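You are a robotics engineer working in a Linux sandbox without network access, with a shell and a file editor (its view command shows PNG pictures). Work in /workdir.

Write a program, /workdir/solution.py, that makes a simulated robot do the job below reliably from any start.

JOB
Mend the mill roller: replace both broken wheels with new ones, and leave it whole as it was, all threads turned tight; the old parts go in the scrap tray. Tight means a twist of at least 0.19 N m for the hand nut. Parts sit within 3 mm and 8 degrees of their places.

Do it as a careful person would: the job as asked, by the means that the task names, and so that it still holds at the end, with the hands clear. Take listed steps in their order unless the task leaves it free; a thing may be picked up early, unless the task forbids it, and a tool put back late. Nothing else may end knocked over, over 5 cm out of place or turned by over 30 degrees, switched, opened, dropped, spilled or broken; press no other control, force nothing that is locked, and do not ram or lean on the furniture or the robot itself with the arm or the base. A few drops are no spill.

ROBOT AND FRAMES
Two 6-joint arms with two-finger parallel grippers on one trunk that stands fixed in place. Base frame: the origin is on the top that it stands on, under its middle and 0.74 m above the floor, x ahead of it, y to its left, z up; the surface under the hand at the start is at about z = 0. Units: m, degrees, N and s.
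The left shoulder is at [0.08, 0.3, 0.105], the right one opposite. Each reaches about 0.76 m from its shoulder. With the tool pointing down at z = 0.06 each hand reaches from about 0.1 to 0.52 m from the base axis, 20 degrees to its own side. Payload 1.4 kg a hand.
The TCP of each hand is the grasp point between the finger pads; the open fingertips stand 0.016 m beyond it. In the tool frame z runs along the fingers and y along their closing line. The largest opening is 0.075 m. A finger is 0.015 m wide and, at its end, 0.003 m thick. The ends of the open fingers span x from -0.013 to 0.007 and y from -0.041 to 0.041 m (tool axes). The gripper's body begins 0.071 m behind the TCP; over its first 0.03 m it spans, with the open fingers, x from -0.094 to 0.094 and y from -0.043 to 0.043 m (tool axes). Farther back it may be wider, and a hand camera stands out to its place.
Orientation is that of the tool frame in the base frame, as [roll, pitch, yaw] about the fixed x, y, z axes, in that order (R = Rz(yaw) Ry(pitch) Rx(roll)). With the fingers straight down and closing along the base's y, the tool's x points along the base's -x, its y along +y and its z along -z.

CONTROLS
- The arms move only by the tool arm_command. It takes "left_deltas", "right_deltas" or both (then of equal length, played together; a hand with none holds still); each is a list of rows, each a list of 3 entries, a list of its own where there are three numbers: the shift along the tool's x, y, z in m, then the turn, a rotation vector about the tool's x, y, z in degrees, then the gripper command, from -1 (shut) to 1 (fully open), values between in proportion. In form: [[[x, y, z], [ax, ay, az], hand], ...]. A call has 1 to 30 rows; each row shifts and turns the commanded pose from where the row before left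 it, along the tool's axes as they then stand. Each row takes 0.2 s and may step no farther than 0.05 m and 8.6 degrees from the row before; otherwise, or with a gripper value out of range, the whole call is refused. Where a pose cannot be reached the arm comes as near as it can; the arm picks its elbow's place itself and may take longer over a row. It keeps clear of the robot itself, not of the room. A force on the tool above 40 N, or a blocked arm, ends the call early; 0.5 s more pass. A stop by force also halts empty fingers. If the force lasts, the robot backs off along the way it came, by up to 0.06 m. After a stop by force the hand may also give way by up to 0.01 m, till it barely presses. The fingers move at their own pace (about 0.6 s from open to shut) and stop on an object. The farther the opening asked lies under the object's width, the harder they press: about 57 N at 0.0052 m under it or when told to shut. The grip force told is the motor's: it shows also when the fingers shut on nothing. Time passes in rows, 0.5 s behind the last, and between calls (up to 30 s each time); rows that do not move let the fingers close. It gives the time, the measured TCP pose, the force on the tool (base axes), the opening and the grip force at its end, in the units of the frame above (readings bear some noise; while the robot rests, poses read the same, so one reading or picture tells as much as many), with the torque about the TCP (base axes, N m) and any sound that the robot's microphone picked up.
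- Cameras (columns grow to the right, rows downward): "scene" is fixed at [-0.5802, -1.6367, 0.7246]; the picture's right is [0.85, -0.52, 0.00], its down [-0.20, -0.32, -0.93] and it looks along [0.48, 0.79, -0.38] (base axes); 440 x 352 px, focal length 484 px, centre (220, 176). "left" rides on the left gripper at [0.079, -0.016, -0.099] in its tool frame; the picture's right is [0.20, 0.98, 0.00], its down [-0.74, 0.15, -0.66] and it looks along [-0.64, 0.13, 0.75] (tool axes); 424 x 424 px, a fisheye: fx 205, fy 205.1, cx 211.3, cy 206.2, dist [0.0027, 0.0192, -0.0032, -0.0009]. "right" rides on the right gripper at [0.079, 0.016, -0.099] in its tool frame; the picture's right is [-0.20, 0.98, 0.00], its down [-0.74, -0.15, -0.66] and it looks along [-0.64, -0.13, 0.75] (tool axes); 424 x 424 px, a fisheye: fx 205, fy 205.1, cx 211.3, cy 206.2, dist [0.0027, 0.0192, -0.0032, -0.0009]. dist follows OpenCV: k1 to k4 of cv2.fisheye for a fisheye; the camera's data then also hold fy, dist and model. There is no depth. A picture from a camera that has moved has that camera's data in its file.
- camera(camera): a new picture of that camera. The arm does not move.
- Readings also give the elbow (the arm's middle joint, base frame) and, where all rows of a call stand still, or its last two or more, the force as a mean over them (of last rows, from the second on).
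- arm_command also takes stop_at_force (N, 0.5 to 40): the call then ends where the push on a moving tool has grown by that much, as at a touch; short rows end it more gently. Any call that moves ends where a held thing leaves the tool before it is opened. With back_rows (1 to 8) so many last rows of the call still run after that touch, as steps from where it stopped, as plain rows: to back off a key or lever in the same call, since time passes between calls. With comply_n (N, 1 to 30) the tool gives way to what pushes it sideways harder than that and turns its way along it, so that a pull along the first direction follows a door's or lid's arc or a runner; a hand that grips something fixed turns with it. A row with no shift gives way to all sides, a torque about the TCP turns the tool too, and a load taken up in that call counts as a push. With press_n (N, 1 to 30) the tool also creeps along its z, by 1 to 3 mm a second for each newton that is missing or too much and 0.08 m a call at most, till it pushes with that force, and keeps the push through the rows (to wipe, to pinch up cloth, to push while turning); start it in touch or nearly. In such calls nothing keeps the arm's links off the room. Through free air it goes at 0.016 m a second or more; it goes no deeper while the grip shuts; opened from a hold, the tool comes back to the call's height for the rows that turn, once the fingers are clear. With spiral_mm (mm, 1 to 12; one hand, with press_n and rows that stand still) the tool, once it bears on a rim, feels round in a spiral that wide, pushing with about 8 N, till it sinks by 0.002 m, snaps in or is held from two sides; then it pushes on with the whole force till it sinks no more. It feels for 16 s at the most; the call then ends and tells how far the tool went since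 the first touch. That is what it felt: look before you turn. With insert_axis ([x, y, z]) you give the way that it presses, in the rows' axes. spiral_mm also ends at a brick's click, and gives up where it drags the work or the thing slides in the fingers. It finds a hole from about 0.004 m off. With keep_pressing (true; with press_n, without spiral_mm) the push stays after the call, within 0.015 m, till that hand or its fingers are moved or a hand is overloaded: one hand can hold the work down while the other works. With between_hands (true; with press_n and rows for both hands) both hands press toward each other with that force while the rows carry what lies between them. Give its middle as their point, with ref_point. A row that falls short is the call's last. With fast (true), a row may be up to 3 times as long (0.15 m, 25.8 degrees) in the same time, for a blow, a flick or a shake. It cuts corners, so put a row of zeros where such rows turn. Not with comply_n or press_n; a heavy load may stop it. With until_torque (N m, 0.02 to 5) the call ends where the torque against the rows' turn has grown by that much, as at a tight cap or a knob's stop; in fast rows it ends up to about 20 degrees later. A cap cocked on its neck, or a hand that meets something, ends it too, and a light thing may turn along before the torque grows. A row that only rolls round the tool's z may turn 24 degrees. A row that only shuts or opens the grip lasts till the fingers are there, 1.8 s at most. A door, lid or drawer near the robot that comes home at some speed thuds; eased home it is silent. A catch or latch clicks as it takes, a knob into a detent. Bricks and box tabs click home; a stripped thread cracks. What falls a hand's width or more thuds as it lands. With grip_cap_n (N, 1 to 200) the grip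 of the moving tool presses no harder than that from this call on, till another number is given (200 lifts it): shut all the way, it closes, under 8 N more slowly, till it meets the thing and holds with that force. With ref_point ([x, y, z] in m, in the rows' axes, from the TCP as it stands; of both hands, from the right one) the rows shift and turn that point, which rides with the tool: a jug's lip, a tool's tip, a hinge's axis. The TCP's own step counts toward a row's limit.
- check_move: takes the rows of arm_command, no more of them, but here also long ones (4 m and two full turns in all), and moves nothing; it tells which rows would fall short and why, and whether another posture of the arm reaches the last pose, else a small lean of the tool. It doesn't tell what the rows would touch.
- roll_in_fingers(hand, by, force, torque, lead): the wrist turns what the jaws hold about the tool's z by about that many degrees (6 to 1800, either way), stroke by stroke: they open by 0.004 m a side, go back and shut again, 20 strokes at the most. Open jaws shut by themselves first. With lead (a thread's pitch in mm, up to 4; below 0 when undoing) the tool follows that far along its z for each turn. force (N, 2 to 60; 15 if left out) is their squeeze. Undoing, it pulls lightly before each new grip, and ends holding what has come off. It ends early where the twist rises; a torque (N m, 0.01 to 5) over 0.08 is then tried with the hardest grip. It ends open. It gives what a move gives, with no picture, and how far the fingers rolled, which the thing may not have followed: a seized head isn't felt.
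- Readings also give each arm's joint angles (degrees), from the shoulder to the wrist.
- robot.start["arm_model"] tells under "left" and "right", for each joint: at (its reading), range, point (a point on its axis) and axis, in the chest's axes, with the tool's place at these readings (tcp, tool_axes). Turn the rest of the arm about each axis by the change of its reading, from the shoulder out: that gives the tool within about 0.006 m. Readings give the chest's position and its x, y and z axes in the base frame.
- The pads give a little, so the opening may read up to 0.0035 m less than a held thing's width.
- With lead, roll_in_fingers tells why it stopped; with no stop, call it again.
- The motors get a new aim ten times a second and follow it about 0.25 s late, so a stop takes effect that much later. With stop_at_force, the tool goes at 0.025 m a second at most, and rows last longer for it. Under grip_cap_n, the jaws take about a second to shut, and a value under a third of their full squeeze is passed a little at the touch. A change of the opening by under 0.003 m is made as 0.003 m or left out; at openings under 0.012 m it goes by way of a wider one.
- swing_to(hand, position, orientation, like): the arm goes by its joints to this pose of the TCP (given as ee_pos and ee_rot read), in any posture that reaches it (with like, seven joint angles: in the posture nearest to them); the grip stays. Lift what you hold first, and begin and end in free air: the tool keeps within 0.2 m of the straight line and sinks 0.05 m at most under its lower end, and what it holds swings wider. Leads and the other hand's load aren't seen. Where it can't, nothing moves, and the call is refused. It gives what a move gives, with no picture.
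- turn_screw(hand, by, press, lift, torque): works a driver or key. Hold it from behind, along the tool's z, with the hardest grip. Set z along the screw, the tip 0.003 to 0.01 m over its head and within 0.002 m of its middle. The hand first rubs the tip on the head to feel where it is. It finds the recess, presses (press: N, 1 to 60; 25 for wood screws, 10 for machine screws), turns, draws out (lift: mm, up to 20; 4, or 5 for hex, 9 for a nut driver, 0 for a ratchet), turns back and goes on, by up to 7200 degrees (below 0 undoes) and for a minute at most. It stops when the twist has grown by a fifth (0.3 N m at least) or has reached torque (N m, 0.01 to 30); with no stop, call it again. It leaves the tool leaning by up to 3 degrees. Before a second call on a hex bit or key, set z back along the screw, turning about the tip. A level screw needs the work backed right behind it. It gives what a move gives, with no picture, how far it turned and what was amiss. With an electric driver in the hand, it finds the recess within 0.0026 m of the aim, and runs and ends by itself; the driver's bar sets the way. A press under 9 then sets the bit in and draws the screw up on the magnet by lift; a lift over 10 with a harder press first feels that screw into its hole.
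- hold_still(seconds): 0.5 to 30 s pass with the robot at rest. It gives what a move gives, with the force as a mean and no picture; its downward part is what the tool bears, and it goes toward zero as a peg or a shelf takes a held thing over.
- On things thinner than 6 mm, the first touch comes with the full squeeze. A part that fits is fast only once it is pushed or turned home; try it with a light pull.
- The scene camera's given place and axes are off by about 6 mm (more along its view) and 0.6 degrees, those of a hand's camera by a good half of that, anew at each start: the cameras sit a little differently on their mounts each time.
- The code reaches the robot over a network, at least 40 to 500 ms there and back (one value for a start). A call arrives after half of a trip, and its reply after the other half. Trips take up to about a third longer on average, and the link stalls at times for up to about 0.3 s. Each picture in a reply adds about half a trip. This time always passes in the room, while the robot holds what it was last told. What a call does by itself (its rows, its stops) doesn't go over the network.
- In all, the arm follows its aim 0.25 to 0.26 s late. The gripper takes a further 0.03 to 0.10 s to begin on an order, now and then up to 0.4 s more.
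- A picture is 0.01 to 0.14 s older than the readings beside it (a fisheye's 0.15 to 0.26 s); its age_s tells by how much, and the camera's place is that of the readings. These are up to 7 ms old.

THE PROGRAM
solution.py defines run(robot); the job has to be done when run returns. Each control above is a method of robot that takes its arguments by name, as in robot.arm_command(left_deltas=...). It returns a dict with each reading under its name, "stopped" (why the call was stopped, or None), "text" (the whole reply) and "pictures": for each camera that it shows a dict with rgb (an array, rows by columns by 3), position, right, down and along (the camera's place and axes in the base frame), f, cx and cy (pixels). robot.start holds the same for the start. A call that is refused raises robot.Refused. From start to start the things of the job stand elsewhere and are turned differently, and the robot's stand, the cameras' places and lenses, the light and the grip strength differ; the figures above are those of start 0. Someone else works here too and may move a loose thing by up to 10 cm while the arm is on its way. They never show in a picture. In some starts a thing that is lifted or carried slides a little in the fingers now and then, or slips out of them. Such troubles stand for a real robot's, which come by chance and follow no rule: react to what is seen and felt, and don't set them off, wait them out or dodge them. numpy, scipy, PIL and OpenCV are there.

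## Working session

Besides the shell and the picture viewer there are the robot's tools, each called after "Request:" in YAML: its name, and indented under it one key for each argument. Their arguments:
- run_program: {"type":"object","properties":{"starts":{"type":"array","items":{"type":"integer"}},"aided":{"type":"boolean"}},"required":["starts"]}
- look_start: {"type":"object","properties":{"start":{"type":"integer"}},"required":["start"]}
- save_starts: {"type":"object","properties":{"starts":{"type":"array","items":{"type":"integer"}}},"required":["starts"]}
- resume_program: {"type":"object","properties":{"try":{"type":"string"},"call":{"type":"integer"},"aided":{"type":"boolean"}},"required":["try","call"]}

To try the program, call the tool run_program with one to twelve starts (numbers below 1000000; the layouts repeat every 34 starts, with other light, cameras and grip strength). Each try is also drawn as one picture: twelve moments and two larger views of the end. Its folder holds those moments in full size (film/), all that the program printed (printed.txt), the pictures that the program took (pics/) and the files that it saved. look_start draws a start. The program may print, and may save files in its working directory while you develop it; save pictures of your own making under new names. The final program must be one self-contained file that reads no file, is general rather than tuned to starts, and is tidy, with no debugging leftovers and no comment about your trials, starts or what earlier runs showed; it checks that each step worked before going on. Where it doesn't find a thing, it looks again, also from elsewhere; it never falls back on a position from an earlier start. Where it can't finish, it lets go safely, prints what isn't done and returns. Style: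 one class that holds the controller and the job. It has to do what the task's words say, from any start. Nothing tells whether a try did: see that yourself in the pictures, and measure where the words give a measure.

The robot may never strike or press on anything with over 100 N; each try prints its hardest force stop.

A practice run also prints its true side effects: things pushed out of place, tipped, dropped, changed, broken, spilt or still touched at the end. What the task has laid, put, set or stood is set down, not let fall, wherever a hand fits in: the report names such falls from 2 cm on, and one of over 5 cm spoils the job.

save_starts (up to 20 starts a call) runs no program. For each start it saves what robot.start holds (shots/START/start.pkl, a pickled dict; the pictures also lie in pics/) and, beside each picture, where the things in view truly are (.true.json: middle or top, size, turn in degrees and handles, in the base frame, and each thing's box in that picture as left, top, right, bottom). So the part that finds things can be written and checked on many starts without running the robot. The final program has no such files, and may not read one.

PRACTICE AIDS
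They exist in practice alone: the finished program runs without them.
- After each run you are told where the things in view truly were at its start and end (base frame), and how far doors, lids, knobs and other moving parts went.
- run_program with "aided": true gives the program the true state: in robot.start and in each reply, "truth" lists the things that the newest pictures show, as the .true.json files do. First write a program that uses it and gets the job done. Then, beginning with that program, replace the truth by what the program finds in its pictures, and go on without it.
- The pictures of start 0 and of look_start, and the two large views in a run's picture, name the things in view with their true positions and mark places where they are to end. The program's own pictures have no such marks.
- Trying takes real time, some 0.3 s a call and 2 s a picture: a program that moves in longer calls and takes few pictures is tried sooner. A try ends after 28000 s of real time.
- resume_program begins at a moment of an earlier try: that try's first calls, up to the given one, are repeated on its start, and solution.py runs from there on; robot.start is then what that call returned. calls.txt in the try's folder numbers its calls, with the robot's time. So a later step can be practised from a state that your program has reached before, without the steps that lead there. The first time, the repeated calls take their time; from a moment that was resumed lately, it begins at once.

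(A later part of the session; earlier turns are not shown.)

View /workdir/runs/044_start493/film.png

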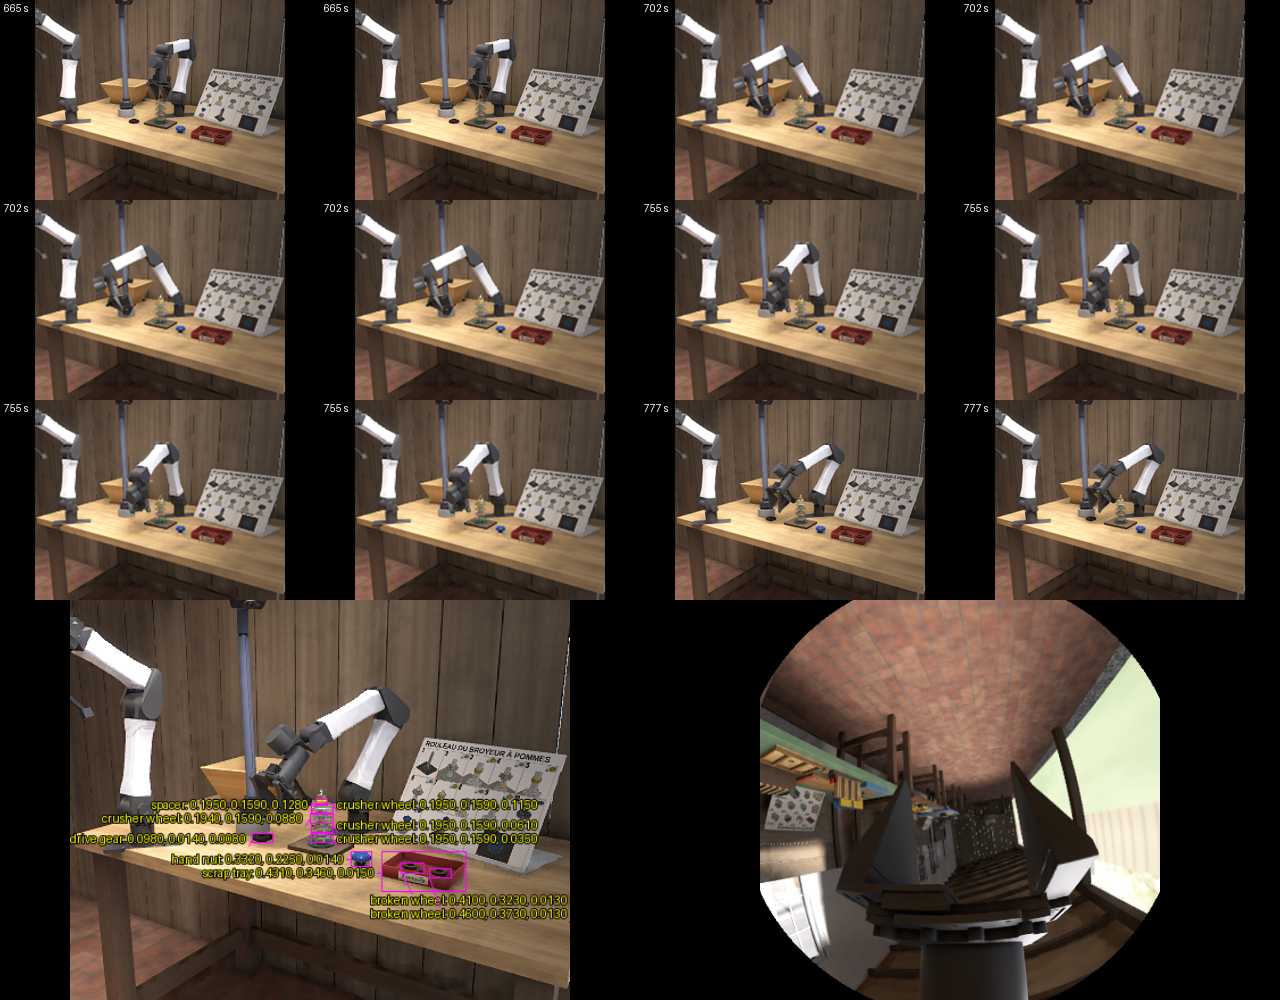

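```bash
cd /workdir && cat runs/044_start493/trace.txt; ls runs/044_start493/pics; cat src/cc_colours.py src/e_motion.py
```

```text
 371  668s grasp gear roll 18 lean 45
 373  672s examine#0 gear exp (131.8 29.8 0.0|14.8 t0.0) got (129.5 32.1 -3.0|13.5 t1.1) share 0.90 good 85 
 373  672s grasp gear roll 17 lean 45
 375  674s examine#1 gear exp (129.5 32.1 -3.0|13.5 t0.0) got (129.8 32.1 -2.3|13.6 t0.8) share 0.74 good 70 
 379  680s take gap 55.4 at (129.8 32.1 -2.3|13.6 t0.0) hold [ 8.21  0.   15.12]
 385  707s press (4,) {} (207.3 -7.3 0.3|29.3 t1.6) [ 0.6 -0.3  3.6]
 387  714s press (6,) {'rows': 12} (183.7 -19.6 -14.1|29.2 t3.2) [-0.6  1.4  3.9]
 391  718s grasp gear roll 8 lean 45
 393  723s examine#2 gear 180 exp (173.3 -24.4 0.0|0.0 t0.0) got (173.5 -20.9 -2.8|37.1 t0.8) share 0.83 good 78 
 393  723s grasp gear roll 18 lean 45
 395  725s examine#3 gear 180 exp (173.5 -20.9 -2.8|37.1 t0.0) got (173.6 -21.5 -2.4|36.9 t0.9) share 0.79 good 75 
 400  732s take gap 55.4 at (173.6 -21.5 -2.4|36.9 t0.0) hold [10.74 -0.   17.62]
 406  761s press (4,) {} (127.1 28.1 -1.2|-169.3 t1.7) [ 0.2 -0.6  1.9]
 408  767s press (6,) {'rows': 12} (147.0 32.9 -3.3|-168.0 t5.0) [-2.9  0.8  5.9]
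 412  772s grasp gear roll 12 lean 45
 414  777s examine#4 gear exp (147.0 32.9 0.0|0.0 t0.0) got (134.3 39.0 -0.8|47.0 t1.3) share 0.21 good 20 REJECT
423_left.json
423_left.png
425_left.json
425_left.png
433_left.json
433_left.png
441_left.json
441_left.png
444_left.json
444_left.png
446_left.json
446_left.png
455_left.json
455_left.png
463_left.json
463_left.png
466_left.json
466_left.png


# ---------------------------------------------------------------- colours and kinds of parts

def log_colours(view):
    """Per pixel the logarithms of red/green, blue/green and green."""
    rgb = cv2.GaussianBlur(view.rgb.astype(np.float32), (0, 0), 0.8) + 8
    return np.log(np.dstack([rgb[..., 0] / rgb[..., 1], rgb[..., 2] / rgb[..., 1], rgb[..., 1]]))


def wood_colour(views, error):
    """The colour of the table top, which fills most of what the camera sees steeply below it."""
    steep = [sight_lines(view, true_camera(view, error), all_pixels(view))[..., 2] < -0.7 for view in views]
    seen = np.concatenate([log_colours(view)[lens_mask(view) & mask] for view, mask in zip(views, steep)])
    colour = np.array([0.2, -0.37])
    for tolerance in (0.35, 0.2, 0.1):
        near = np.linalg.norm(seen[:, :2] - colour, axis=1) < tolerance
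        colour = np.median(seen[near, :2], axis=0) if near.any() else colour
    return colour


def tints(view, wood):
    """The picture's colours relative to the table top's, which only looks paler where it is overexposed."""
    tint = log_colours(view) - [*wood, 0]
    glare = (view.rgb[..., 1] > 245) & (view.rgb[..., 2] < 215)
    tint[glare, :2] = tint[glare, :2].clip((0, -math.inf), 0)
    table = lens_mask(view) & (np.abs(tint[..., :2]) < 0.06).all(-1)
    return tint - [0, 0, np.median(tint[table, 2]) if table.any() else 5.0]


def is_table(tint):
    red, blue, bright = np.moveaxis(tint, -1, 0)
    return (blue < 0.11) & (red - blue - 0.2 * np.maximum(bright, -0.3) < 0.19) & (red > -0.25)


def is_blue(tint):
    return tint[..., 1] - tint[..., 0] > 0.85


def is_red(tint):
    return tint[..., 0] > 0.4


def is_silver(tint):
    return (tint[..., 1] > 0.13) & (tint[..., 0] < 0.03) & (tint[..., 2] > -0.55) & ~is_blue(tint)


def is_yellow(tint):
    return (tint[..., 1] < -0.3) & (tint[..., 0] < 0.1)


def is_black(tint):
    return (tint[..., 2] < -0.6) & (tint[..., 1] > 0.1) & (tint[..., 0] < 0.05) & ~is_blue(tint)


def is_rusty(tint):
    return (tint[..., 0] > 0.12) & (tint[..., 0] < 0.35) & (tint[..., 2] < -0.4) & (tint[..., 1] < 0.12)


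def new_kind(name, colour, outline, close_outline, radius, height, width, grip, teeth, period=90, on_ledge=False,
             slack=0.004, room=0.015, tilt=0, middle=None, upturned=None):
    """outline: on the table; close_outline: before any background; width: where it is held, give or take slack;
    room: how much wider the fingers come down round it; grip: the fingertips' height above its foot;
    period: its symmetry; on_ledge: the fingertips rest on something there; upturned: its kind when upside down."""
    return SimpleNamespace(**locals(), opening=min(width + slack + room, FULL_GAP))


def resting_nut(tilt, middle, grip, period):
    """The nut as it comes to rest after a fall: tilted so far, with the middle of its knob at this height."""
    outline = partial(tilted_nut_outline, tilt=tilt, height=middle)
    return new_kind("hand nut", is_blue, outline, outline, 0.024, middle + 0.024, 0.0473, grip, 1, period,
                    on_ledge=grip == 0, tilt=tilt, middle=middle)


UPTURNED_WHEEL = new_kind("new wheel", is_silver, upturned_wheel_outline, None,
                          0.029, 0.017, 0.0555, 0.005, 8, tilt=180, middle=0.0133)
UPTURNED_GEAR = new_kind("gear", is_black, partial(gear_outline, raised=GEAR.height - GEAR.disc), None,
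                         0.0285, 0.015, 0.0552, 0.003, 20, tilt=180, middle=0.01)
NEW_WHEEL = new_kind("new wheel", is_silver, wheel_outline, close_wheel_outline,
                     0.029, 0.017, 0.0305, WHEEL.disc, 8, on_ledge=True, room=0.007, upturned=UPTURNED_WHEEL)
OLD_WHEEL = new_kind("broken wheel", is_rusty, broken_wheel_outline, close_wheel_outline,
                     0.029, 0.017, 0.0305, WHEEL.disc, 8, on_ledge=True)
FALLEN_WHEEL = new_kind("broken wheel", is_rusty, broken_wheel_outline, close_wheel_outline,
                        0.029, 0.017, 0.049, 0.0, 1, on_ledge=True, slack=0.011)
RING = new_kind("spacer", is_yellow, spacer_outline, partial(spacer_outline, contrast=ANY_CHANGE),
                0.015, 0.0098, 0.0285, 0.003, 1)
DRIVE_GEAR = new_kind("gear", is_black, gear_outline, partial(gear_outline, contrast=ANY_CHANGE),
                      0.0285, 0.015, 0.0552, 0.0025, 20, upturned=UPTURNED_GEAR)
HAND_NUT = new_kind("hand nut", is_blue, nut_outline, nut_outline, 0.024, 0.0275, 0.0473, 0.003, 5, period=72)
NUT_ON_SIDE = resting_nut(90, 0.02, 0.016, 360)
RESTING_NUTS = (resting_nut(0, NUT.middle, 0.003, 72), resting_nut(65, 0.02, 0.016, 360), NUT_ON_SIDE,
                resting_nut(180, 0.007, 0.0, 72))
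LEANS = range(-35, 45, 5)
# The parts that come off, from the top down, with the height of each one's seat.
PILE = ((HAND_NUT, NUT_SEAT), (DRIVE_GEAR, 0.133), (RING, 0.123), (OLD_WHEEL, 0.1065),
        (RING, 0.0965), (OLD_WHEEL, 0.08))


def alike_turns(kind):
    """The turns at which a part's teeth look the same, but its square bore doesn't."""
    return np.arange(0, kind.period, 360 / kind.teeth)


def new_part(kind, seat):
    """pose: of its foot, if known; exact: whether that is more than a sighting; hold: its pose in the tool."""
    return SimpleNamespace(kind=kind, upright=kind, seat=seat, pose=None, exact=True, hold=None, last_place=None)


def resting_poses(kind, pose, roller):
    """How a part may lie at about this pose: by the roller, it may also lean on the plate or lie on it."""
    local = compose(invert(roller), pose)[0][:2]
    beyond, side = max(zip(np.abs(local) - PLATE[:2], (0, 1)))
    slope = PLATE[2] / (kind.radius + np.clip(beyond, 0, kind.radius))
    tilt = turn(math.degrees(math.asin(slope)) * np.cross(UP, np.sign(local[side]) * roller[1][:, side]))
    leaning, on_plate = (pose[0] + slope * kind.radius * UP, tilt @ pose[1]), shifted(pose, PLATE[2] * UP)
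    return [pose] + [leaning] * int(beyond < kind.radius + 0.008) + [on_plate] * int(beyond < 0.015)


def nut_posture(view, wood, place):
    """The kind and the pose of the resting nut whose outline lies nearest to the edge of the blue at this place."""
    blue = is_blue(tints(view, wood))
    border = all_pixels(view)[blue & ~ndimage.binary_erosion(blue) & view.usable]
    options = [(math.inf, HAND_NUT, level_pose(place))]
    shifts = MM * grid(around(15, 1.5), around(15, 1.5), [0])
    for kind in RESTING_NUTS if len(border) else ():
        turns = around(kind.period / 2, 6)
        pose = search_pose(view, view.camera, kind.outline, level_pose(place), shifts, turns, view.usable)
        pose = fit_pose(view, view.camera, kind.outline, pose, (3, 3, 1, 1, 1, 3), view.usable).pose
        camera = compose(invert(pose), view.camera)
        uv = pixels(view, camera, kind.outline(camera[0]).points)
        gaps = np.linalg.norm(uv[:, None] - border, axis=-1).clip(0, 10)
        options.append((gaps.min(0).mean() + gaps.min(1).mean(), kind if kind.tilt else HAND_NUT, levelled(pose)))
    return min(options, key=lambda option: option[0])[1:]


def ways_to_hold(kind, pose, direction):
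    """The (cost, heading, lean) of each way to hold a part that lies in this direction from the arm.

    What has fallen over is taken leaning far, to be tipped by leaning the other way; else it can only be moved.
    """
    if kind.tilt:
        return [(cost, yaw_of(pose) + lobe + back, lean)
                for lobe in range(0, 360, min(kind.period, 360 // kind.teeth))
                for cost, back, lean in ((0, 0, -35), (0, 180, 45), (60, 0, 5), (60, 180, 5))]
    step = 36 if kind is HAND_NUT else 6
    first = direction + wrap(yaw_of(pose) - direction, step)
    return [(((lean - 15) / 8) ** 2, heading, lean) for heading in first + around(108, step) for lean in LEANS]


def grasp(kind, pose, heading, lean):
    """The tool pose that holds a part resting at this pose; the nut's widest place isn't its middle."""
    axes, slant = attitude(heading, lean), math.sin(math.radians(lean))
    along_lobe = math.cos(math.radians(5 * (heading - yaw_of(pose))))
    ahead = 0.005 * along_lobe - 0.002 if kind is HAND_NUT else 0.0
    if kind.tilt:
        ahead = 0.007 * (slant - (kind.colour is is_blue) * along_lobe * math.cos(math.radians(kind.tilt)))
    tips = about_z(heading) @ [ahead, 0, kind.grip + FINGER[2, 0] * abs(slant)]
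    return compose((pose[0], pose[1] @ about_z(-yaw_of(pose))), (tips - TIP * axes[:, 2], axes))


def tipped(kind, hold, lean):
    """The kind and hold of what has fallen over, as it will stand on its edge when the hand leans the other way."""
    axes = attitude(0 if lean < 0 else 180, 10 - lean).T
    on_edge = NUT_ON_SIDE if kind.colour is is_blue else SimpleNamespace(**{**vars(kind), "tilt": 90, "middle": kind.radius})
    return on_edge, (hold[0] + kind.middle * hold[1][:, 2] - on_edge.middle * axes[:, 2], axes)


# ---------------------------------------------------------------- the controller and the job

LIFT = 0.06
SURVEYS = ((0.16, 0), (0.24, 15), (0.13, -15), (0.2, 0))
HOVER = STUD_TOP + 0.012
ENTRY = SHAFT_TOP + 0.004
REGRASP = 30
GRIP_FORCE = 40
NUT_FORCE = 30
PIVOT_FORCE = 10
NUT_OPENING = 0.062
STROKES = 150
KNOCKS = 4
TIGHT = 0.45


class RollerRepair:
    """Does the job with one arm (self.hand), which it drives in true poses.

    A step that went wrong but can be tried again raises InterruptedError, one that can't RuntimeError.
    """

    def __init__(self, robot):
        self.robot = robot
        self.readings = robot.start
        self.arms = {}
        for self.hand in HANDS:
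            mount = compose(invert(self.reading()), camera_pose(robot.start["pictures"][self.hand]))
            self.arms[self.hand] = SimpleNamespace(gap=FULL_GAP, mount=mount, error=0 * ERROR_SPREAD)
        self.roller = self.tray = self.hopper = self.chart = self.wood = self.held = None
        self.parts = [new_part(kind, seat) for kind, seat in PILE]
        self.parts += [new_part(NEW_WHEEL, seat) for kind, seat in reversed(PILE) if kind is OLD_WHEEL]
        self.barred, self.mirages, self.knocks = [], [], 0

    # ------------------------------------------------------------ motion

    @property
    def arm(self):
        return self.arms[self.hand]

    def read(self, name):
        return np.array(self.readings[f"{self.hand}_{name}"])

    def reading(self):
        return self.read("ee_pos"), Rotation.from_euler("xyz", self.read("ee_rot"), degrees=True).as_matrix()

    def tool(self):
        """The tool's true pose, as far as the calibration knows it."""
        return true_tool(self.hand, joint_angles(self.hand, self.reading()), self.arm.error)

    def motor_pose(self, pose):
        """What the readings show when the tool truly has this pose."""
        q = motor_angles(self.hand, pose, self.arm.error)
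        if q is None:
            raise InterruptedError("a pose is out of reach")
        return arm_chain(self.hand, q)[3]

    def rows(self, steps):
        grip = float(np.clip(2 * self.arm.gap / FULL_GAP - 1, -1, 1))
        return [[list(map(float, shift)), list(map(float, spin)), grip] for shift, spin in steps]

    def send(self, steps, **options):
        """Plays (shift, turn) steps with the present opening; tells why they were stopped, if so."""
        rows = self.rows(steps)
        for first in range(0, len(rows), 30):
            self.readings = self.robot.arm_command(**{f"{self.hand}_deltas": rows[first:first + 30]}, **options)
            stopped = self.readings["stopped"]
            if self.held and ("left the tool" in (stopped or "") or self.read("finger_gap") < 0.024):
                self.lose(self.held, "slipped out of the fingers")
            if stopped:
                return stopped
        return None

    def lose(self, part, how):
        """Notes that a part is not where it was thought to be, so that it will be looked for."""
        place = compose(self.tool(), part.hold)[0] if part is self.held else part.pose[0]
        if not part.exact:
            self.mirages.append(place)
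        self.held, part.pose, part.last_place = None, None, place * [1, 1, 0]
        part.kind = part.upright if part.kind.tilt else part.kind
        raise InterruptedError(f"the {part.kind.name} {how}")

    def path(self, poses, stride):
        """The poses, at most a stride apart, from the tool's present one through these."""
        corners = [self.tool(), *poses]
        return corners[:1] + [pose for ends in zip(corners, poses) for pose in sweep(self.hand, *ends, stride)]

    def steps(self, poses, stride=0.03):
        path = [self.reading()] + [self.motor_pose(pose) for pose in self.path(poses, stride)[1:]]
        moves = [compose(invert(before), after) for before, after in zip(path, path[1:])]
        return [(shift, turn_vector(spin)) for shift, spin in moves]

    def move(self, *poses, stride=0.03, rest=0):
        """Moves through the poses, then stands still for rest rows; backs out if something holds the arm."""
        path = self.path(poses, stride)
        stopped = self.send(self.steps(poses, stride) + [STILL] * rest)
        out_of_reach = any("out of reach" in key for key in self.readings)
        if stopped or apart(self.tool(), poses[-1])[0] > (0.008 if out_of_reach else 0.025):
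            self.barred.append(poses[-1])
            self.knocks += bool(stopped)
            if stopped or not out_of_reach:
                passed = path[:max(1, np.argmin([apart(self.tool(), pose)[0] for pose in path]))]
                self.send(self.steps(passed[:-7:-1], stride))
            if stopped and self.knocks >= KNOCKS:
                raise RuntimeError("the arm keeps meeting something")
            raise InterruptedError(stopped or "the arm does not get to a pose")

    def rise(self, pose, height, **options):
        """Goes straight up from a pose; on the last stretch the hand leans outward if its joints need that."""
        upright = [shifted(pose, (height - HOVER + ENTRY) * UP)] if height > HOVER - ENTRY else []
        self.move(*upright, self.eased(shifted(pose, height * UP)), **options)

    def settle(self, pose, tolerance=0.5 * MM, tries=3):
        """Takes out what friction and sag leave between the tool and the pose, unless something is in the way."""
        for _ in range(tries):
            distance, angle = apart(self.tool(), pose)
            if distance < tolerance and angle < tolerance / MM or np.linalg.norm(self.read("force")) > 16:
                break
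            self.move(pose, rest=1)

    def press(self, force, rows=8, poses=(), **options):
        """Creeps straight down until the tool bears on something with this force, also on its way through poses."""
        way = compose(invert(self.reading()), self.motor_pose(shifted(self.tool(), -0.02 * UP)))[0]
        axis = (way / np.linalg.norm(way)).tolist()
        self.send(self.steps(poses) + [STILL] * rows, press_n=force, insert_axis=axis, **options)

    def fingers(self, gap, force=200):
        self.arm.gap = min(gap, FULL_GAP)
        self.send([STILL] * 2, grip_cap_n=force)
        return float(self.read("finger_gap"))

    def eased(self, pose):
        """The pose, leaning outward by as little more as the arm's joints allow."""
        outward = about_z(azimuth(self.hand, pose[0]))
        poses = [(pose[0], outward @ about_y(-lean) @ outward.T @ pose[1]) for lean in range(0, 50, 2)]
        return max(poses, key=lambda leaning: min(4, joint_margin(motor_angles(self.hand, leaning, self.arm.error))))

    def perch(self, direction, radius, height, roll=0, lean=15):
        """A pose in the air, given round the arm's foot."""
        return self.eased((FOOT[self.hand] + about_z(direction) @ [radius, 0, height],
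                           about_z(direction) @ about_y(-lean) @ about_z(roll) @ POINT_DOWN))

    # ------------------------------------------------------------ keeping clear

    def flat_blocks(self):
        return POLE + [block(self.roller, 0.003, PLATE[2], PLATE[:2]),
                       *(block(level_pose(FOOT[hand]), 0.012, 0.005, (0.036, 0.1)) for hand in HANDS)]

    def blocks(self, spare=()):
        """The known obstacles, without the parts or the roller that are to be touched."""
        def counts(thing):
            return not any(thing is other for other in spare)

        blocks = self.flat_blocks()
        blocks += [block(level_pose(FOOT[hand]), *(0.052, 0.145) if hand == self.hand else (0.08, 1.0))
                   for hand in HANDS]
        if counts(self.roller):
            blocks += [block(self.roller, *size) for size in BARE_ROLLER]
        if self.tray is not None:
            blocks += tray_walls(self.tray)
        if self.hopper is not None:
            blocks += [block(self.hopper, 0.01, HOPPER[1], [HOPPER[0] - 0.015] * 2)]
        return blocks + [block(part.pose, part.kind.radius, part.pose[0][2] + part.kind.height) for part in self.parts
                         if part.pose is not None and part is not self.held and counts(part)
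                         and (counts(self.roller) or not self.is_mounted(part))]

    def is_mounted(self, part):
        return (part is not self.held and part.pose is not None
                and np.linalg.norm((part.pose[0] - self.roller[0])[:2]) < 0.008)

    def is_seated(self, part):
        return self.is_mounted(part) and part.pose[0][2] < part.seat + 0.004

    def risk(self, pose, blocks, gap=None, berth=0.025):
        """Grows as the arm comes near its joint limits, itself, known obstacles or big unknown things."""
        q = motor_angles(self.hand, pose, self.arm.error)
        margin = joint_margin(q)
        if margin < 1:
            return math.inf
        shoulder, elbow, wrist, _ = arm_chain(self.hand, q)
        gap = self.read("finger_gap") if gap is None else gap
        finger = FINGER_SPHERES + [0, gap / 2, 0, 0]
        spheres = [[*self.arm.mount[0], CAMERA_RADIUS], *BODY_SPHERES, *finger, *finger * [1, -1, 1, 1]]
        if self.held:
            points = ring(self.held.kind.radius - 0.004, 8)[0] + 0.004 * UP
            spheres += [[*self.held.hold[0] + self.held.hold[1] @ point, 0.004] for point in points]
        spheres = np.array(spheres)
        links = np.concatenate([np.linspace(shoulder, elbow, 5)[3:], np.linspace(elbow, wrist, 4)[1:]])
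        points = np.concatenate([pose[0] + spheres[:, :3] @ pose[1].T, links])
        radii = np.r_[spheres[:, 3], [LINK_RADIUS] * len(links)]
        over_table = (points[:, 2] - radii)[:1 + len(BODY_SPHERES)].min()
        known = min((block_distances(points, blocks) - radii).min(), over_table)
        unknown = (chart_value(self.chart, self.chart.open, points) - radii
                   - np.interp(points[:, 2] - radii / 2, *OVERHANG)).min()
        own = own_clearance(self.hand, q, gap)
        barred = any(distance < 0.02 and angle < 12 for distance, angle in map(partial(apart, pose), self.barred))
        return (max(0, 8 - margin) ** 2 / 16 + (max(0, berth - known) / 0.01) ** 2 + max(0, 5 - known / MM) ** 2
                + max(0, 1 - unknown / 0.02) ** 2 + 2 * max(0, 2.5 - own / 0.01) ** 2
                + 50 * barred + 1000 * (known < 0 or own < 0.003))

    def paced(self, poses, blocks):
        """The way through these poses, in short steps where there is little room: a fast arm strays from it."""
        path = self.path(poses, 0.03)
        strides = [0.01 if self.risk(pose, blocks) > 2 else 0.03 for pose in path]
        return [pose for k in range(1, len(path))
                for pose in sweep(self.hand, path[k - 1], path[k], min(strides[k - 1:k + 2]))]

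    def travel(self, goal, rest=2):
        """Goes to the goal by the quickest of the safe ways over a few poses above both ends."""
        nodes, blocks = [self.tool(), goal], self.blocks()
        for pose in nodes[:2]:
            direction, radius = azimuth(self.hand, pose[0]), np.linalg.norm((pose[0] - FOOT[self.hand])[:2])
            nodes += [shifted(pose, rise * UP) for rise in (0.05, 0.215 - pose[0][2]) if rise > 0.02]
            nodes += [self.perch(direction, reach, height)
                      for reach in (0.17, 0.3, min(radius, 0.42)) for height in (0.13, 0.235)]
        nodes = nodes[:2] + [pose for pose in nodes[2:] if self.risk(pose, blocks) < 1000]

        def least(a, b):
            distance, angle = apart(nodes[a], nodes[b])
            return max(distance / 0.03, angle / 7.5)

        queue, done = [(0.0, 0.0, True, [0])], set()
        while queue:
            _, cost, checked, path = heapq.heappop(queue)
            if path[-1] in done:
                continue
            if not checked:
                poses = sweep(self.hand, nodes[path[-2]], nodes[path[-1]], 0.02)
                cost += sum(0.67 + 2 * self.risk(pose, blocks, berth=0.04) for pose in poses) + 0.5
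                if cost < math.inf:
                    heapq.heappush(queue, (cost + least(path[-1], 1), cost, True, path))
            elif path[-1] == 1:
                return self.move(*self.paced([nodes[index] for index in path[1:]], blocks), rest=rest)
            else:
                done.add(path[-1])
                for index in set(range(len(nodes))) - done:
                    bound = cost + least(path[-1], index) + least(index, 1)
                    heapq.heappush(queue, (bound, cost, False, path + [index]))
        raise InterruptedError("no way leads to a pose")

    def strain(self, pose, blocks, gap, lift):
        """How bad a place to work at this is, with the way up from it."""
        roll = wrap(heading_of(pose) - azimuth(self.hand, pose[0]))
        if abs(roll) > 115:
            return math.inf
        risks = [self.risk(shifted(pose, rise * UP), blocks, gap) for rise in (0, lift / 2, lift)]
        return (roll / 40) ** 2 + risks[0] + max(risks[1:])
```

```bash
cd /workdir && cat src/f_seeing.py; sed -n 1,230p src/g_job.py
```

```text
    # ------------------------------------------------------------ seeing

    def look(self):
        picture = self.robot.camera(camera=self.hand)["pictures"][self.hand]
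        q = joint_angles(self.hand, compose(camera_pose(picture), invert(self.arm.mount)))
        view = SimpleNamespace(hand=self.hand, q=q, mount=self.arm.mount, gap=float(self.read("finger_gap")),
                               rgb=np.asarray(picture["rgb"], np.uint8), dist=np.array(picture["dist"]),
                               centre=np.array([picture["cx"], picture["cy"]]),
                               focal=np.array([picture["f"], picture["fy"]]))
        view.camera, view.usable = true_camera(view, self.arm.error), open_mask(view, self.arm.error)
        return view

    def look_from(self, pose):
        self.move(pose, rest=2)
        return self.look()

    def note(self, view):
        """Enters a picture in the chart, except where the roller, the robot or a held part hides the table."""
        hiders = [(self.roller[0], 0.034, 0, ROLLER_TOP), (np.zeros(2), 0.055, 0, 0.11),
                  (np.array([-0.03, 0]), 0.05, 0, 0.3),
                  *((FOOT[hand], 0.055, 0, 0.16 if hand == self.hand else 0.3) for hand in HANDS)]
        if self.held:
            foot, kind = compose(self.tool(), self.held.hold)[0], self.held.kind
            hiders.append((foot, kind.radius + 0.004, foot[2] - 0.003, foot[2] + kind.height + 0.003))
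        note_view(self.chart, view, self.wood, hiders)
        update_distances(self.chart, self.covered(self.flat_blocks()))
        return view

    def covered(self, blocks):
        return block_distances(self.chart.cells.reshape(-1, 3), blocks).reshape(self.chart.seen.shape) < 0

    def raise_arms(self):
        """Straight up first and with shut fingers: a hand may start close beside something tall."""
        for self.hand in HANDS:
            position = self.tool()[0]
            direction, radius = azimuth(self.hand, position), np.linalg.norm((position - FOOT[self.hand])[:2])
            self.fingers(0.015)
            self.move(*(self.perch(direction, radius, height, lean=0) for height in (0.18, 0.24, 0.3)), rest=1)
            self.move(self.perch(direction, 0.18, 0.3))
            self.fingers(FULL_GAP)
        return True

    def stow(self):
        self.move(self.perch(azimuth(self.hand, self.tool()[0]), 0.2, 0.32),
                  self.perch(-45 * INWARD[self.hand], 0.28, 0.32))

    def find_roller(self):
        """Looks round with both hands for the hand nut, and calibrates the nearer arm above it."""
        for direction, radius, height in ((30, 0.17, 0.245), (65, 0.14, 0.245), (0, 0.14, 0.245), (100, 0.18, 0.245),
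                                          (45, 0.28, 0.26), (-45, 0.2, 0.3)):
            for hand in HANDS[::-1]:
                self.hand = hand
                view = self.look_from(self.perch(direction * INWARD[hand], radius, height))
                for place, _ in seated_nuts(view, self.arm.error):
                    working, self.hand = sorted(HANDS, key=lambda side: np.linalg.norm(place - FOOT[side]))
                    if np.linalg.norm((place - FOOT[working])[:2]) < 0.42:
                        self.stow()
                        self.hand = working
                        if self.calibrate(place):
                            return True
        raise RuntimeError("the roller was not found")

    def calibrate(self, place):
        direction, radius = azimuth(self.hand, place), np.linalg.norm((place - FOOT[self.hand])[:2])
        self.move(self.perch(direction, max(radius, 0.14), 0.245))
        views = [self.look_from(self.perch(direction + aside, max(radius + farther, 0.125), height, roll, lean))
                 for aside, farther, height, roll, lean in (
                     (0, 0, 0.225, 0, 17), (0, 0, 0.225, 45, 19), (0, 0, 0.225, 70, 22), (0, 0.03, 0.225, 0, 15),
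                     (0, 0, 0.225, -45, 19), (0, 0, 0.225, -70, 22), (-25, -0.06, 0.225, 0, 27),
                     (0, -0.05, 0.25, 0, 35), (25, -0.06, 0.225, 0, 27))]
        found = calibration([views[index] for index in (0, 1, 4, 3, 2, 5, 6, 7, 8)])
        if found is None:
            return False
        self.arm.error, self.roller, nut = found
        for part in self.parts[:len(PILE)]:
            part.pose = nut if part.kind is HAND_NUT else levelled(self.roller, part.seat)
        self.wood, self.chart = wood_colour(views, self.arm.error), new_chart(FOOT[self.hand])
        for view in views:
            view.camera, view.usable = true_camera(view, self.arm.error), open_mask(view, self.arm.error)
            self.note(view)
        return True

    def survey(self, radius, offset):
        """Looks over all of the table within reach where there is room for the hand, and behind the roller."""
        directions = [INWARD[self.hand] * (angle + offset) for angle in (-65, -30, 5, 40, 75, 110)]
        present = azimuth(self.hand, self.tool()[0])
        if abs(directions[0] - present) > abs(directions[-1] - present):
            directions.reverse()
        views = [view for view in (self.look_over(direction, radius) for direction in directions) if view]
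        if views and self.hopper is None:
            self.hopper = hopper_pose(views, self.wood, FOOT[self.hand])
        self.look_over(azimuth(self.hand, self.roller[0]), np.linalg.norm(self.roller[0] - FOOT[self.hand]) + 0.13)

    def look_over(self, direction, radius):
        pose = self.perch(direction, radius, 0.235)
        if self.risk(pose, self.blocks()) >= 8:
            return None
        self.travel(pose)
        view = self.note(self.look())
        self.tray = tray_pose(self.chart) or self.tray
        return view

    def sightings(self, part, ignored=()):
        """Places before and beside the arm that look like this part and that no other part accounts for."""
        others = [other.pose[0] for other in self.parts if other.kind.colour is part.kind.colour
                  and other.pose is not None and other is not part and other is not self.held]
        return [place for place in patches(self.chart, part.kind, self.covered(self.flat_blocks()))
                if np.linalg.norm(place - FOOT[self.hand]) < 0.62
                and -85 < INWARD[self.hand] * azimuth(self.hand, place) < 140
                and all(np.linalg.norm((place - other)[:2]) > 0.035 for other in [*others, *ignored])]

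    def find(self, part):
        """Finds where a part lies, unless that is known: near its last place, else by looking round."""
        if part.pose is not None:
            return
        self.fingers(FULL_GAP)
        last = part.last_place
        if last is not None:
            if np.linalg.norm(last - self.roller[0]) < 0.06:
                part.pose, part.exact = self.seen_on_shaft(part), True
                if part.pose is not None:
                    return
            self.look_over(azimuth(self.hand, last), np.clip(np.linalg.norm(last - FOOT[self.hand]) - 0.08, 0.16, 0.36))
        for attempt, survey in enumerate((*SURVEYS, None)):
            places = self.sightings(part, self.mirages if attempt < 2 else ())
            near = [place for place in places if last is None or np.linalg.norm(place - last) < 0.15]
            if near or places and attempt > 0:
                part.pose, part.exact = level_pose((near or places)[0], 0, PLATE[2]), False
                part.kind = FALLEN_WHEEL if part.kind is OLD_WHEEL else part.kind
                return
            if survey:
                self.survey(*survey)
        raise RuntimeError(f"a {part.kind.name} was not found")

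    def examine(self, view, outline, poses, shifts, swing, spread, alike=(0,)):
        """The exact pose of a part that lies within these shifts and this swing of one of the poses, or None.

        Of the turns at which it looks alike, the one at which its bore fits too is taken.
        """
        poses = [search_pose(view, view.camera, outline, pose, shifts, around(swing, 3), view.usable) for pose in poses]
        fit = max((fit_pose(view, view.camera, outline, compose(pose, level_pose((0, 0), angle)), spread, view.usable)
                   for pose in poses for angle in alike), key=lambda fit: fit.good)
        return fit.pose if fit.share > 0.5 and fit.good > 20 else None

    def locate(self, view, kind, poses, span, swing, spread=(3, 3, 3, 1, 1, 3)):
        """The exact pose of a part that lies near one of these poses, or None."""
        shifts = grid(around(span, 1.2 * MM), around(span, 1.2 * MM), [0])
        return self.examine(view, kind.outline, poses, shifts, swing, spread, alike_turns(kind))

    def locate_anew(self, view, part):
        """The exact pose of a loose part whose place is known only roughly, or None; the nut may have fallen over."""
        places = [place for place in self.sightings(part) if np.linalg.norm(place - part.pose[0]) < 0.04]
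        pose = level_pose((places or part.pose)[0])
        if part.kind.colour is is_blue:
            part.kind, pose = nut_posture(view, self.wood, pose[0])
        poses = resting_poses(part.kind, levelled(pose, 0.0), self.roller)
        return self.locate(view, part.kind, poses, 0.015, 6 if part.kind.tilt else part.kind.period / 2)

    def seen_hold(self, part):
        """How a picture shows the part to sit in the fingers, where it may have slid along the pads."""
        shifts = grid(around(7 * MM, 1.2 * MM), [0], around(7 * MM, 1.2 * MM)) @ part.hold[1]
        pose = self.examine(self.look(), part.kind.close_outline, [compose(self.tool(), part.hold)], shifts, 6,
                            (2, 2, 2, 2, 2, 3))
        return part.hold if pose is None else compose(invert(self.tool()), pose)

    def seen_on_shaft(self, part):
        """The pose in which the part is seen on the shaft, on its seat or caught higher up, or None."""
        radius = np.linalg.norm(self.roller[0] - FOOT[self.hand])
        self.travel(self.perch(azimuth(self.hand, self.roller[0]), radius, 0.21))
        view, kind = self.look(), part.kind
        shifts = MM * grid(around(3, 1.5), around(3, 1.5), np.arange(0, (STUD_TOP - part.seat) / MM + 1, 2))
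        pose = self.examine(view, kind.close_outline, [levelled(self.roller, part.seat)], shifts, kind.period / 2,
                            (2, 2, 2, 2, 2, 3), alike_turns(kind))
        if pose is not None and pose[0][2] < part.seat + 0.004 and kind is not HAND_NUT:
            return levelled(self.roller, part.seat)
        return pose and levelled(pose)

    # ------------------------------------------------------------ taking and putting

    def shaft_lift(self, height):
        """How far a part has to stay level on its way from this height off the shaft."""
        return max(ENTRY - height, 0.02)

    def grasps(self, kind, pose, blocks, lift):
        """The strain of each way (heading, lean) to hold a part at this pose, the easiest first."""
        return sorted((cost + self.strain(grasp(kind, pose, *way), blocks, kind.opening, lift), *way)
                      for cost, *way in ways_to_hold(kind, pose, azimuth(self.hand, pose[0])))

    def mountings(self, part, hold):
        """The strain of each tool pose that seats a part which is held like this, the easiest first."""
        blocks, gap = self.blocks([self.roller, part]), part.kind.opening
        tools = [compose(level_pose(self.roller[0], yaw_of(self.roller) + quarter, part.seat), invert(hold))
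                 for quarter in range(0, 360, 15 if part.kind is HAND_NUT else 90)]
        lift = self.shaft_lift(part.seat)
        return sorted(((self.strain(tool, blocks, gap, lift), tool) for tool in tools), key=lambda pair: pair[0])

    def best_grasp(self, part, to_mount):
        """The heading and lean that suit both the part's place and, if it can be, the roller."""
        mounted = self.is_mounted(part)
        blocks = self.blocks([part, self.roller] if mounted else [part])
        lift = self.shaft_lift(part.pose[0][2]) if mounted else LIFT
        best = (math.inf,)
        for strain, heading, lean in self.grasps(part.kind, part.pose, blocks, lift):
            if strain >= best[0]:
                break
            if to_mount:
                hold = compose(invert(grasp(part.kind, part.pose, heading, lean)), part.pose)
                strain += min(self.mountings(part, hold)[0][0], REGRASP)
            best = min(best, (strain, heading, lean))
        if best[0] >= 1000:
            self.lose(part, "can't be reached")
        return best[1:]

    def seize(self, part, pose, lift):
        """Goes down to this grasp from above it, shuts the fingers on the part and lifts it."""
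        kind = part.kind
        aim = shifted(pose, 0.0045 * UP) if kind.on_ledge else pose
        self.move(aim, stride=0.012, rest=1)
        self.settle(aim)
        if apart(self.tool(), aim)[0] > 0.004:
            self.barred.append(aim)
        else:
            if kind.on_ledge:
                self.fingers(kind.width + kind.slack + 0.003)
                self.press(2, rows=5)
                part.pose = shifted(part.pose, np.clip((self.tool()[0] - pose[0])[2], -0.004, 0.004) * UP)
            if abs(self.fingers(0, GRIP_FORCE) - kind.width) < kind.slack:
                self.take(part)
            else:
                self.fingers(kind.opening)
        self.rise(pose, lift, stride=0.012, rest=1)
        if not self.held:
            self.lose(part, "was missed by the fingers")

    def take(self, part):
        """Notes how a part sits in the shut fingers, which have drawn it to their middle."""
        position, axes = compose(invert(self.tool()), part.pose)
        self.held, part.hold = part, (position * [1, 0, 1], axes)

    def take_off(self, part, to_mount):
        """Draws the topmost part off the shaft."""
        lift = HOVER - part.pose[0][2]
        pose = grasp(part.kind, part.pose, *self.best_grasp(part, to_mount))
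        above = self.eased(shifted(pose, lift * UP))
        self.fingers(part.kind.opening)
        self.travel(above, rest=1)
        self.settle(above, MM)
        self.seize(part, pose, lift)

    def pick(self, part, to_mount):
        """Takes a loose part, aiming by a picture from above it and another from close by."""
        self.fingers(part.kind.opening)
        for height in (LIFT, LIFT / 2):
            way = self.best_grasp(part, to_mount and part.exact and not part.kind.tilt)
            self.travel(shifted(grasp(part.kind, part.pose, *way), height * UP))
            view = self.note(self.look())
            pose = self.locate(view, part.kind, [part.pose], 0.006, 6) if part.exact else None
            if height == LIFT and (pose is None or pose[0][2] < -0.006):
                pose = self.locate_anew(view, part)
            if pose is None:
                self.lose(part, "is not where it was")
            part.pose, part.exact = levelled(pose) if pose[1][2, 2] > 0.99 else pose, True
        self.seize(part, grasp(part.kind, part.pose, *way), LIFT)
        if part.kind.tilt and abs(way[1]) > 30:
            part.kind, part.hold = tipped(part.kind, part.hold, way[1])

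    def take_up(self, part, to_mount):
        if not self.is_mounted(part):
            self.pick(part, to_mount)
        elif part.kind is HAND_NUT:
            self.unscrew(part)
        else:
            self.take_off(part, to_mount)

    def let_go(self, height):
        """Opens the fingers round a part that stands at this height."""
        part, self.held = self.held, None
        part.pose, part.exact = levelled(compose(self.tool(), part.hold), height), not part.kind.tilt
        part.kind = part.upright if part.kind.tilt else part.kind
        self.fingers(float(self.read("finger_gap")) + 0.014)

    def easiest_tool(self, place):
        """The strain and tool pose of the easiest way to stand the held part at this place.

        A fallen nut is laid across the arm's reach, where the wrist can lean far to take it again.
        """
        kind, hold, blocks = self.held.kind, self.held.hold, self.blocks()
        usual = azimuth(self.hand, place) - heading_of(compose(level_pose(place), invert(hold)))
        options = []
        for roll in (-85, 85) if kind.tilt else around(90, 15):
            pose = place, about_z(usual + roll)
            tool = compose(pose, invert(hold))
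            retaking = self.grasps(kind, pose, blocks, LIFT)[0][0] if kind.tilt else 0
            options.append((self.strain(tool, blocks, kind.opening, LIFT) + retaking, tool))
        return min(options, key=lambda option: option[0])

    def roll_over(self):
        """Lays a disc that stands on its edge flat on the table; it pivots between the lightly shut fingers."""
        self.fingers(0, PIVOT_FORCE)
        way = -compose(self.tool(), self.held.hold)[1][:, 0]
        self.press(6, rows=12, poses=[shifted(self.tool(), distance * way) for distance in np.linspace(0, 0.03, 11)])

    def set_down(self, tool, floor):
        self.move(shifted(tool, 0.009 * UP), stride=0.015, rest=1)
        self.settle(shifted(tool, 0.009 * UP), 2 * MM, 1)
        self.press(4)
        if self.held.kind.tilt == 90 and self.held.upright.upturned:
            self.roll_over()
        self.let_go(floor)
        self.rise(self.tool(), 0.05)

    def is_free(self, place):
        others = [part.pose[0] for part in self.parts if part.pose is not None and part is not self.held]
        return (chart_value(self.chart, self.chart.bare, place) > self.held.kind.radius + 0.018
                and all(np.linalg.norm((place - other)[:2]) > 0.085 for other in others))

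    def park(self):
        """Stands the held part on a bare piece of the table."""
        for _ in range(6):
            home = azimuth(self.hand, self.roller[0])
            places = sorted((((radius - 0.27) / 0.06) ** 2 + ((direction - home) / 50) ** 2, direction, radius)
                            for direction, radius in grid(around(130, 5), np.arange(0.18, 0.46, 0.02)))
            best = (math.inf,)
            for cost, direction, radius in places:
                place = FOOT[self.hand] + about_z(direction) @ [radius, 0, 0]
                if cost < best[0] and self.is_free(place):
                    strain, tool = self.easiest_tool(place)
                    crowding = max(0, 1 - chart_value(self.chart, self.chart.bare, place) / 0.07) * 4
                    best = min(best, (cost + 2 * strain + crowding, place, tool), key=lambda option: option[0])
            if best[0] >= 1000:
                self.survey(0.2, 15)
                continue
            _, place, tool = best
            self.travel(shifted(tool, LIFT * UP))
            self.note(self.look())
            if self.is_free(place):
                return self.set_down(tool, 0.0)
        raise RuntimeError("there is no room on the table")

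    def scrap(self):
        """Lays the held wheel in the empty half of the tray."""
        for survey in SURVEYS:
            if self.tray is not None:
                halves = [self.tray[0] + side * 0.035 * self.tray[1][:, 0] + TRAY_FLOOR * UP for side in (-1, 1)]
                options = [(*self.easiest_tool(place), place) for place in halves if self.is_tray_floor(place)]
                if options:
                    _, tool, place = min(options, key=lambda option: option[0])
                    self.travel(shifted(tool, LIFT * UP))
                    self.note(self.look())
                    if self.is_tray_floor(place):
                        return self.set_down(tool, TRAY_FLOOR)
            self.survey(*survey)
        raise RuntimeError("no room in the scrap tray was found")

    def is_tray_floor(self, place):
        points = place + np.concatenate([ring(radius, 16)[0] for radius in (0.012, 0.02, 0.03)])
        return is_red(chart_value(self.chart, self.chart.tint, points)).mean() > 0.8

    def is_in_tray(self, part):
        return self.tray is not None and (np.abs(compose(invert(self.tray), part.pose)[0][:2]) < TRAY[:2]).all()

    def hover_over_shaft(self, part, doubted):
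        """Holds the part over the shaft; False if it has to be taken anew.

        The hold as it was taken is truer than its picture, unless that differs much or the hold is doubted.
        """
        for _ in range(3):
            strain, seated = self.mountings(part, part.hold)[0]
            if strain >= REGRASP:
                return False
            self.travel(self.eased(shifted(seated, (HOVER - part.seat) * UP)))
            hold = self.seen_hold(part)
            distance, angle = apart(hold, part.hold)
            if distance < 0.0035 and angle < 6 and not doubted:
                return True
            part.hold, doubted = hold, False
        return False

    def height_of(self, part):
        return compose(self.tool(), part.hold)[0][2]

    def slide_on(self, part):
        """Slides the held part down the shaft to its seat; False if it has to be taken anew."""
        for twist in (0, 3, -3):
            if not self.hover_over_shaft(part, twist != 0):
                return False
            seated = swung(self.mountings(part, part.hold)[0][1], self.roller[0], twist)
            self.settle(shifted(seated, (HOVER - 0.006 - part.seat) * UP), 0.8 * MM)
            over_square = shifted(seated, (ENTRY - part.seat) * UP)
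            self.move(over_square, stride=0.008, rest=1)
            self.settle(over_square, tries=2)
            self.press(6, rows=10)
            if self.height_of(part) > SHAFT_TOP - 0.005:
                self.press(8, rows=4, spiral_mm=3)
            if self.height_of(part) < SHAFT_TOP - 0.005:
                if self.height_of(part) > part.seat + 0.008:
                    self.move(shifted(seated, 0.005 * UP), stride=0.01, rest=1)
                self.press(6)
                if self.height_of(part) < part.seat + 0.003:
                    self.let_go(part.seat)
                    part.pose = levelled(self.roller, part.seat)
                    self.rise(self.tool(), HOVER - part.seat, stride=0.02)
                    return True
            self.rise(self.tool(), HOVER - self.height_of(part), stride=0.012)
        return False
```

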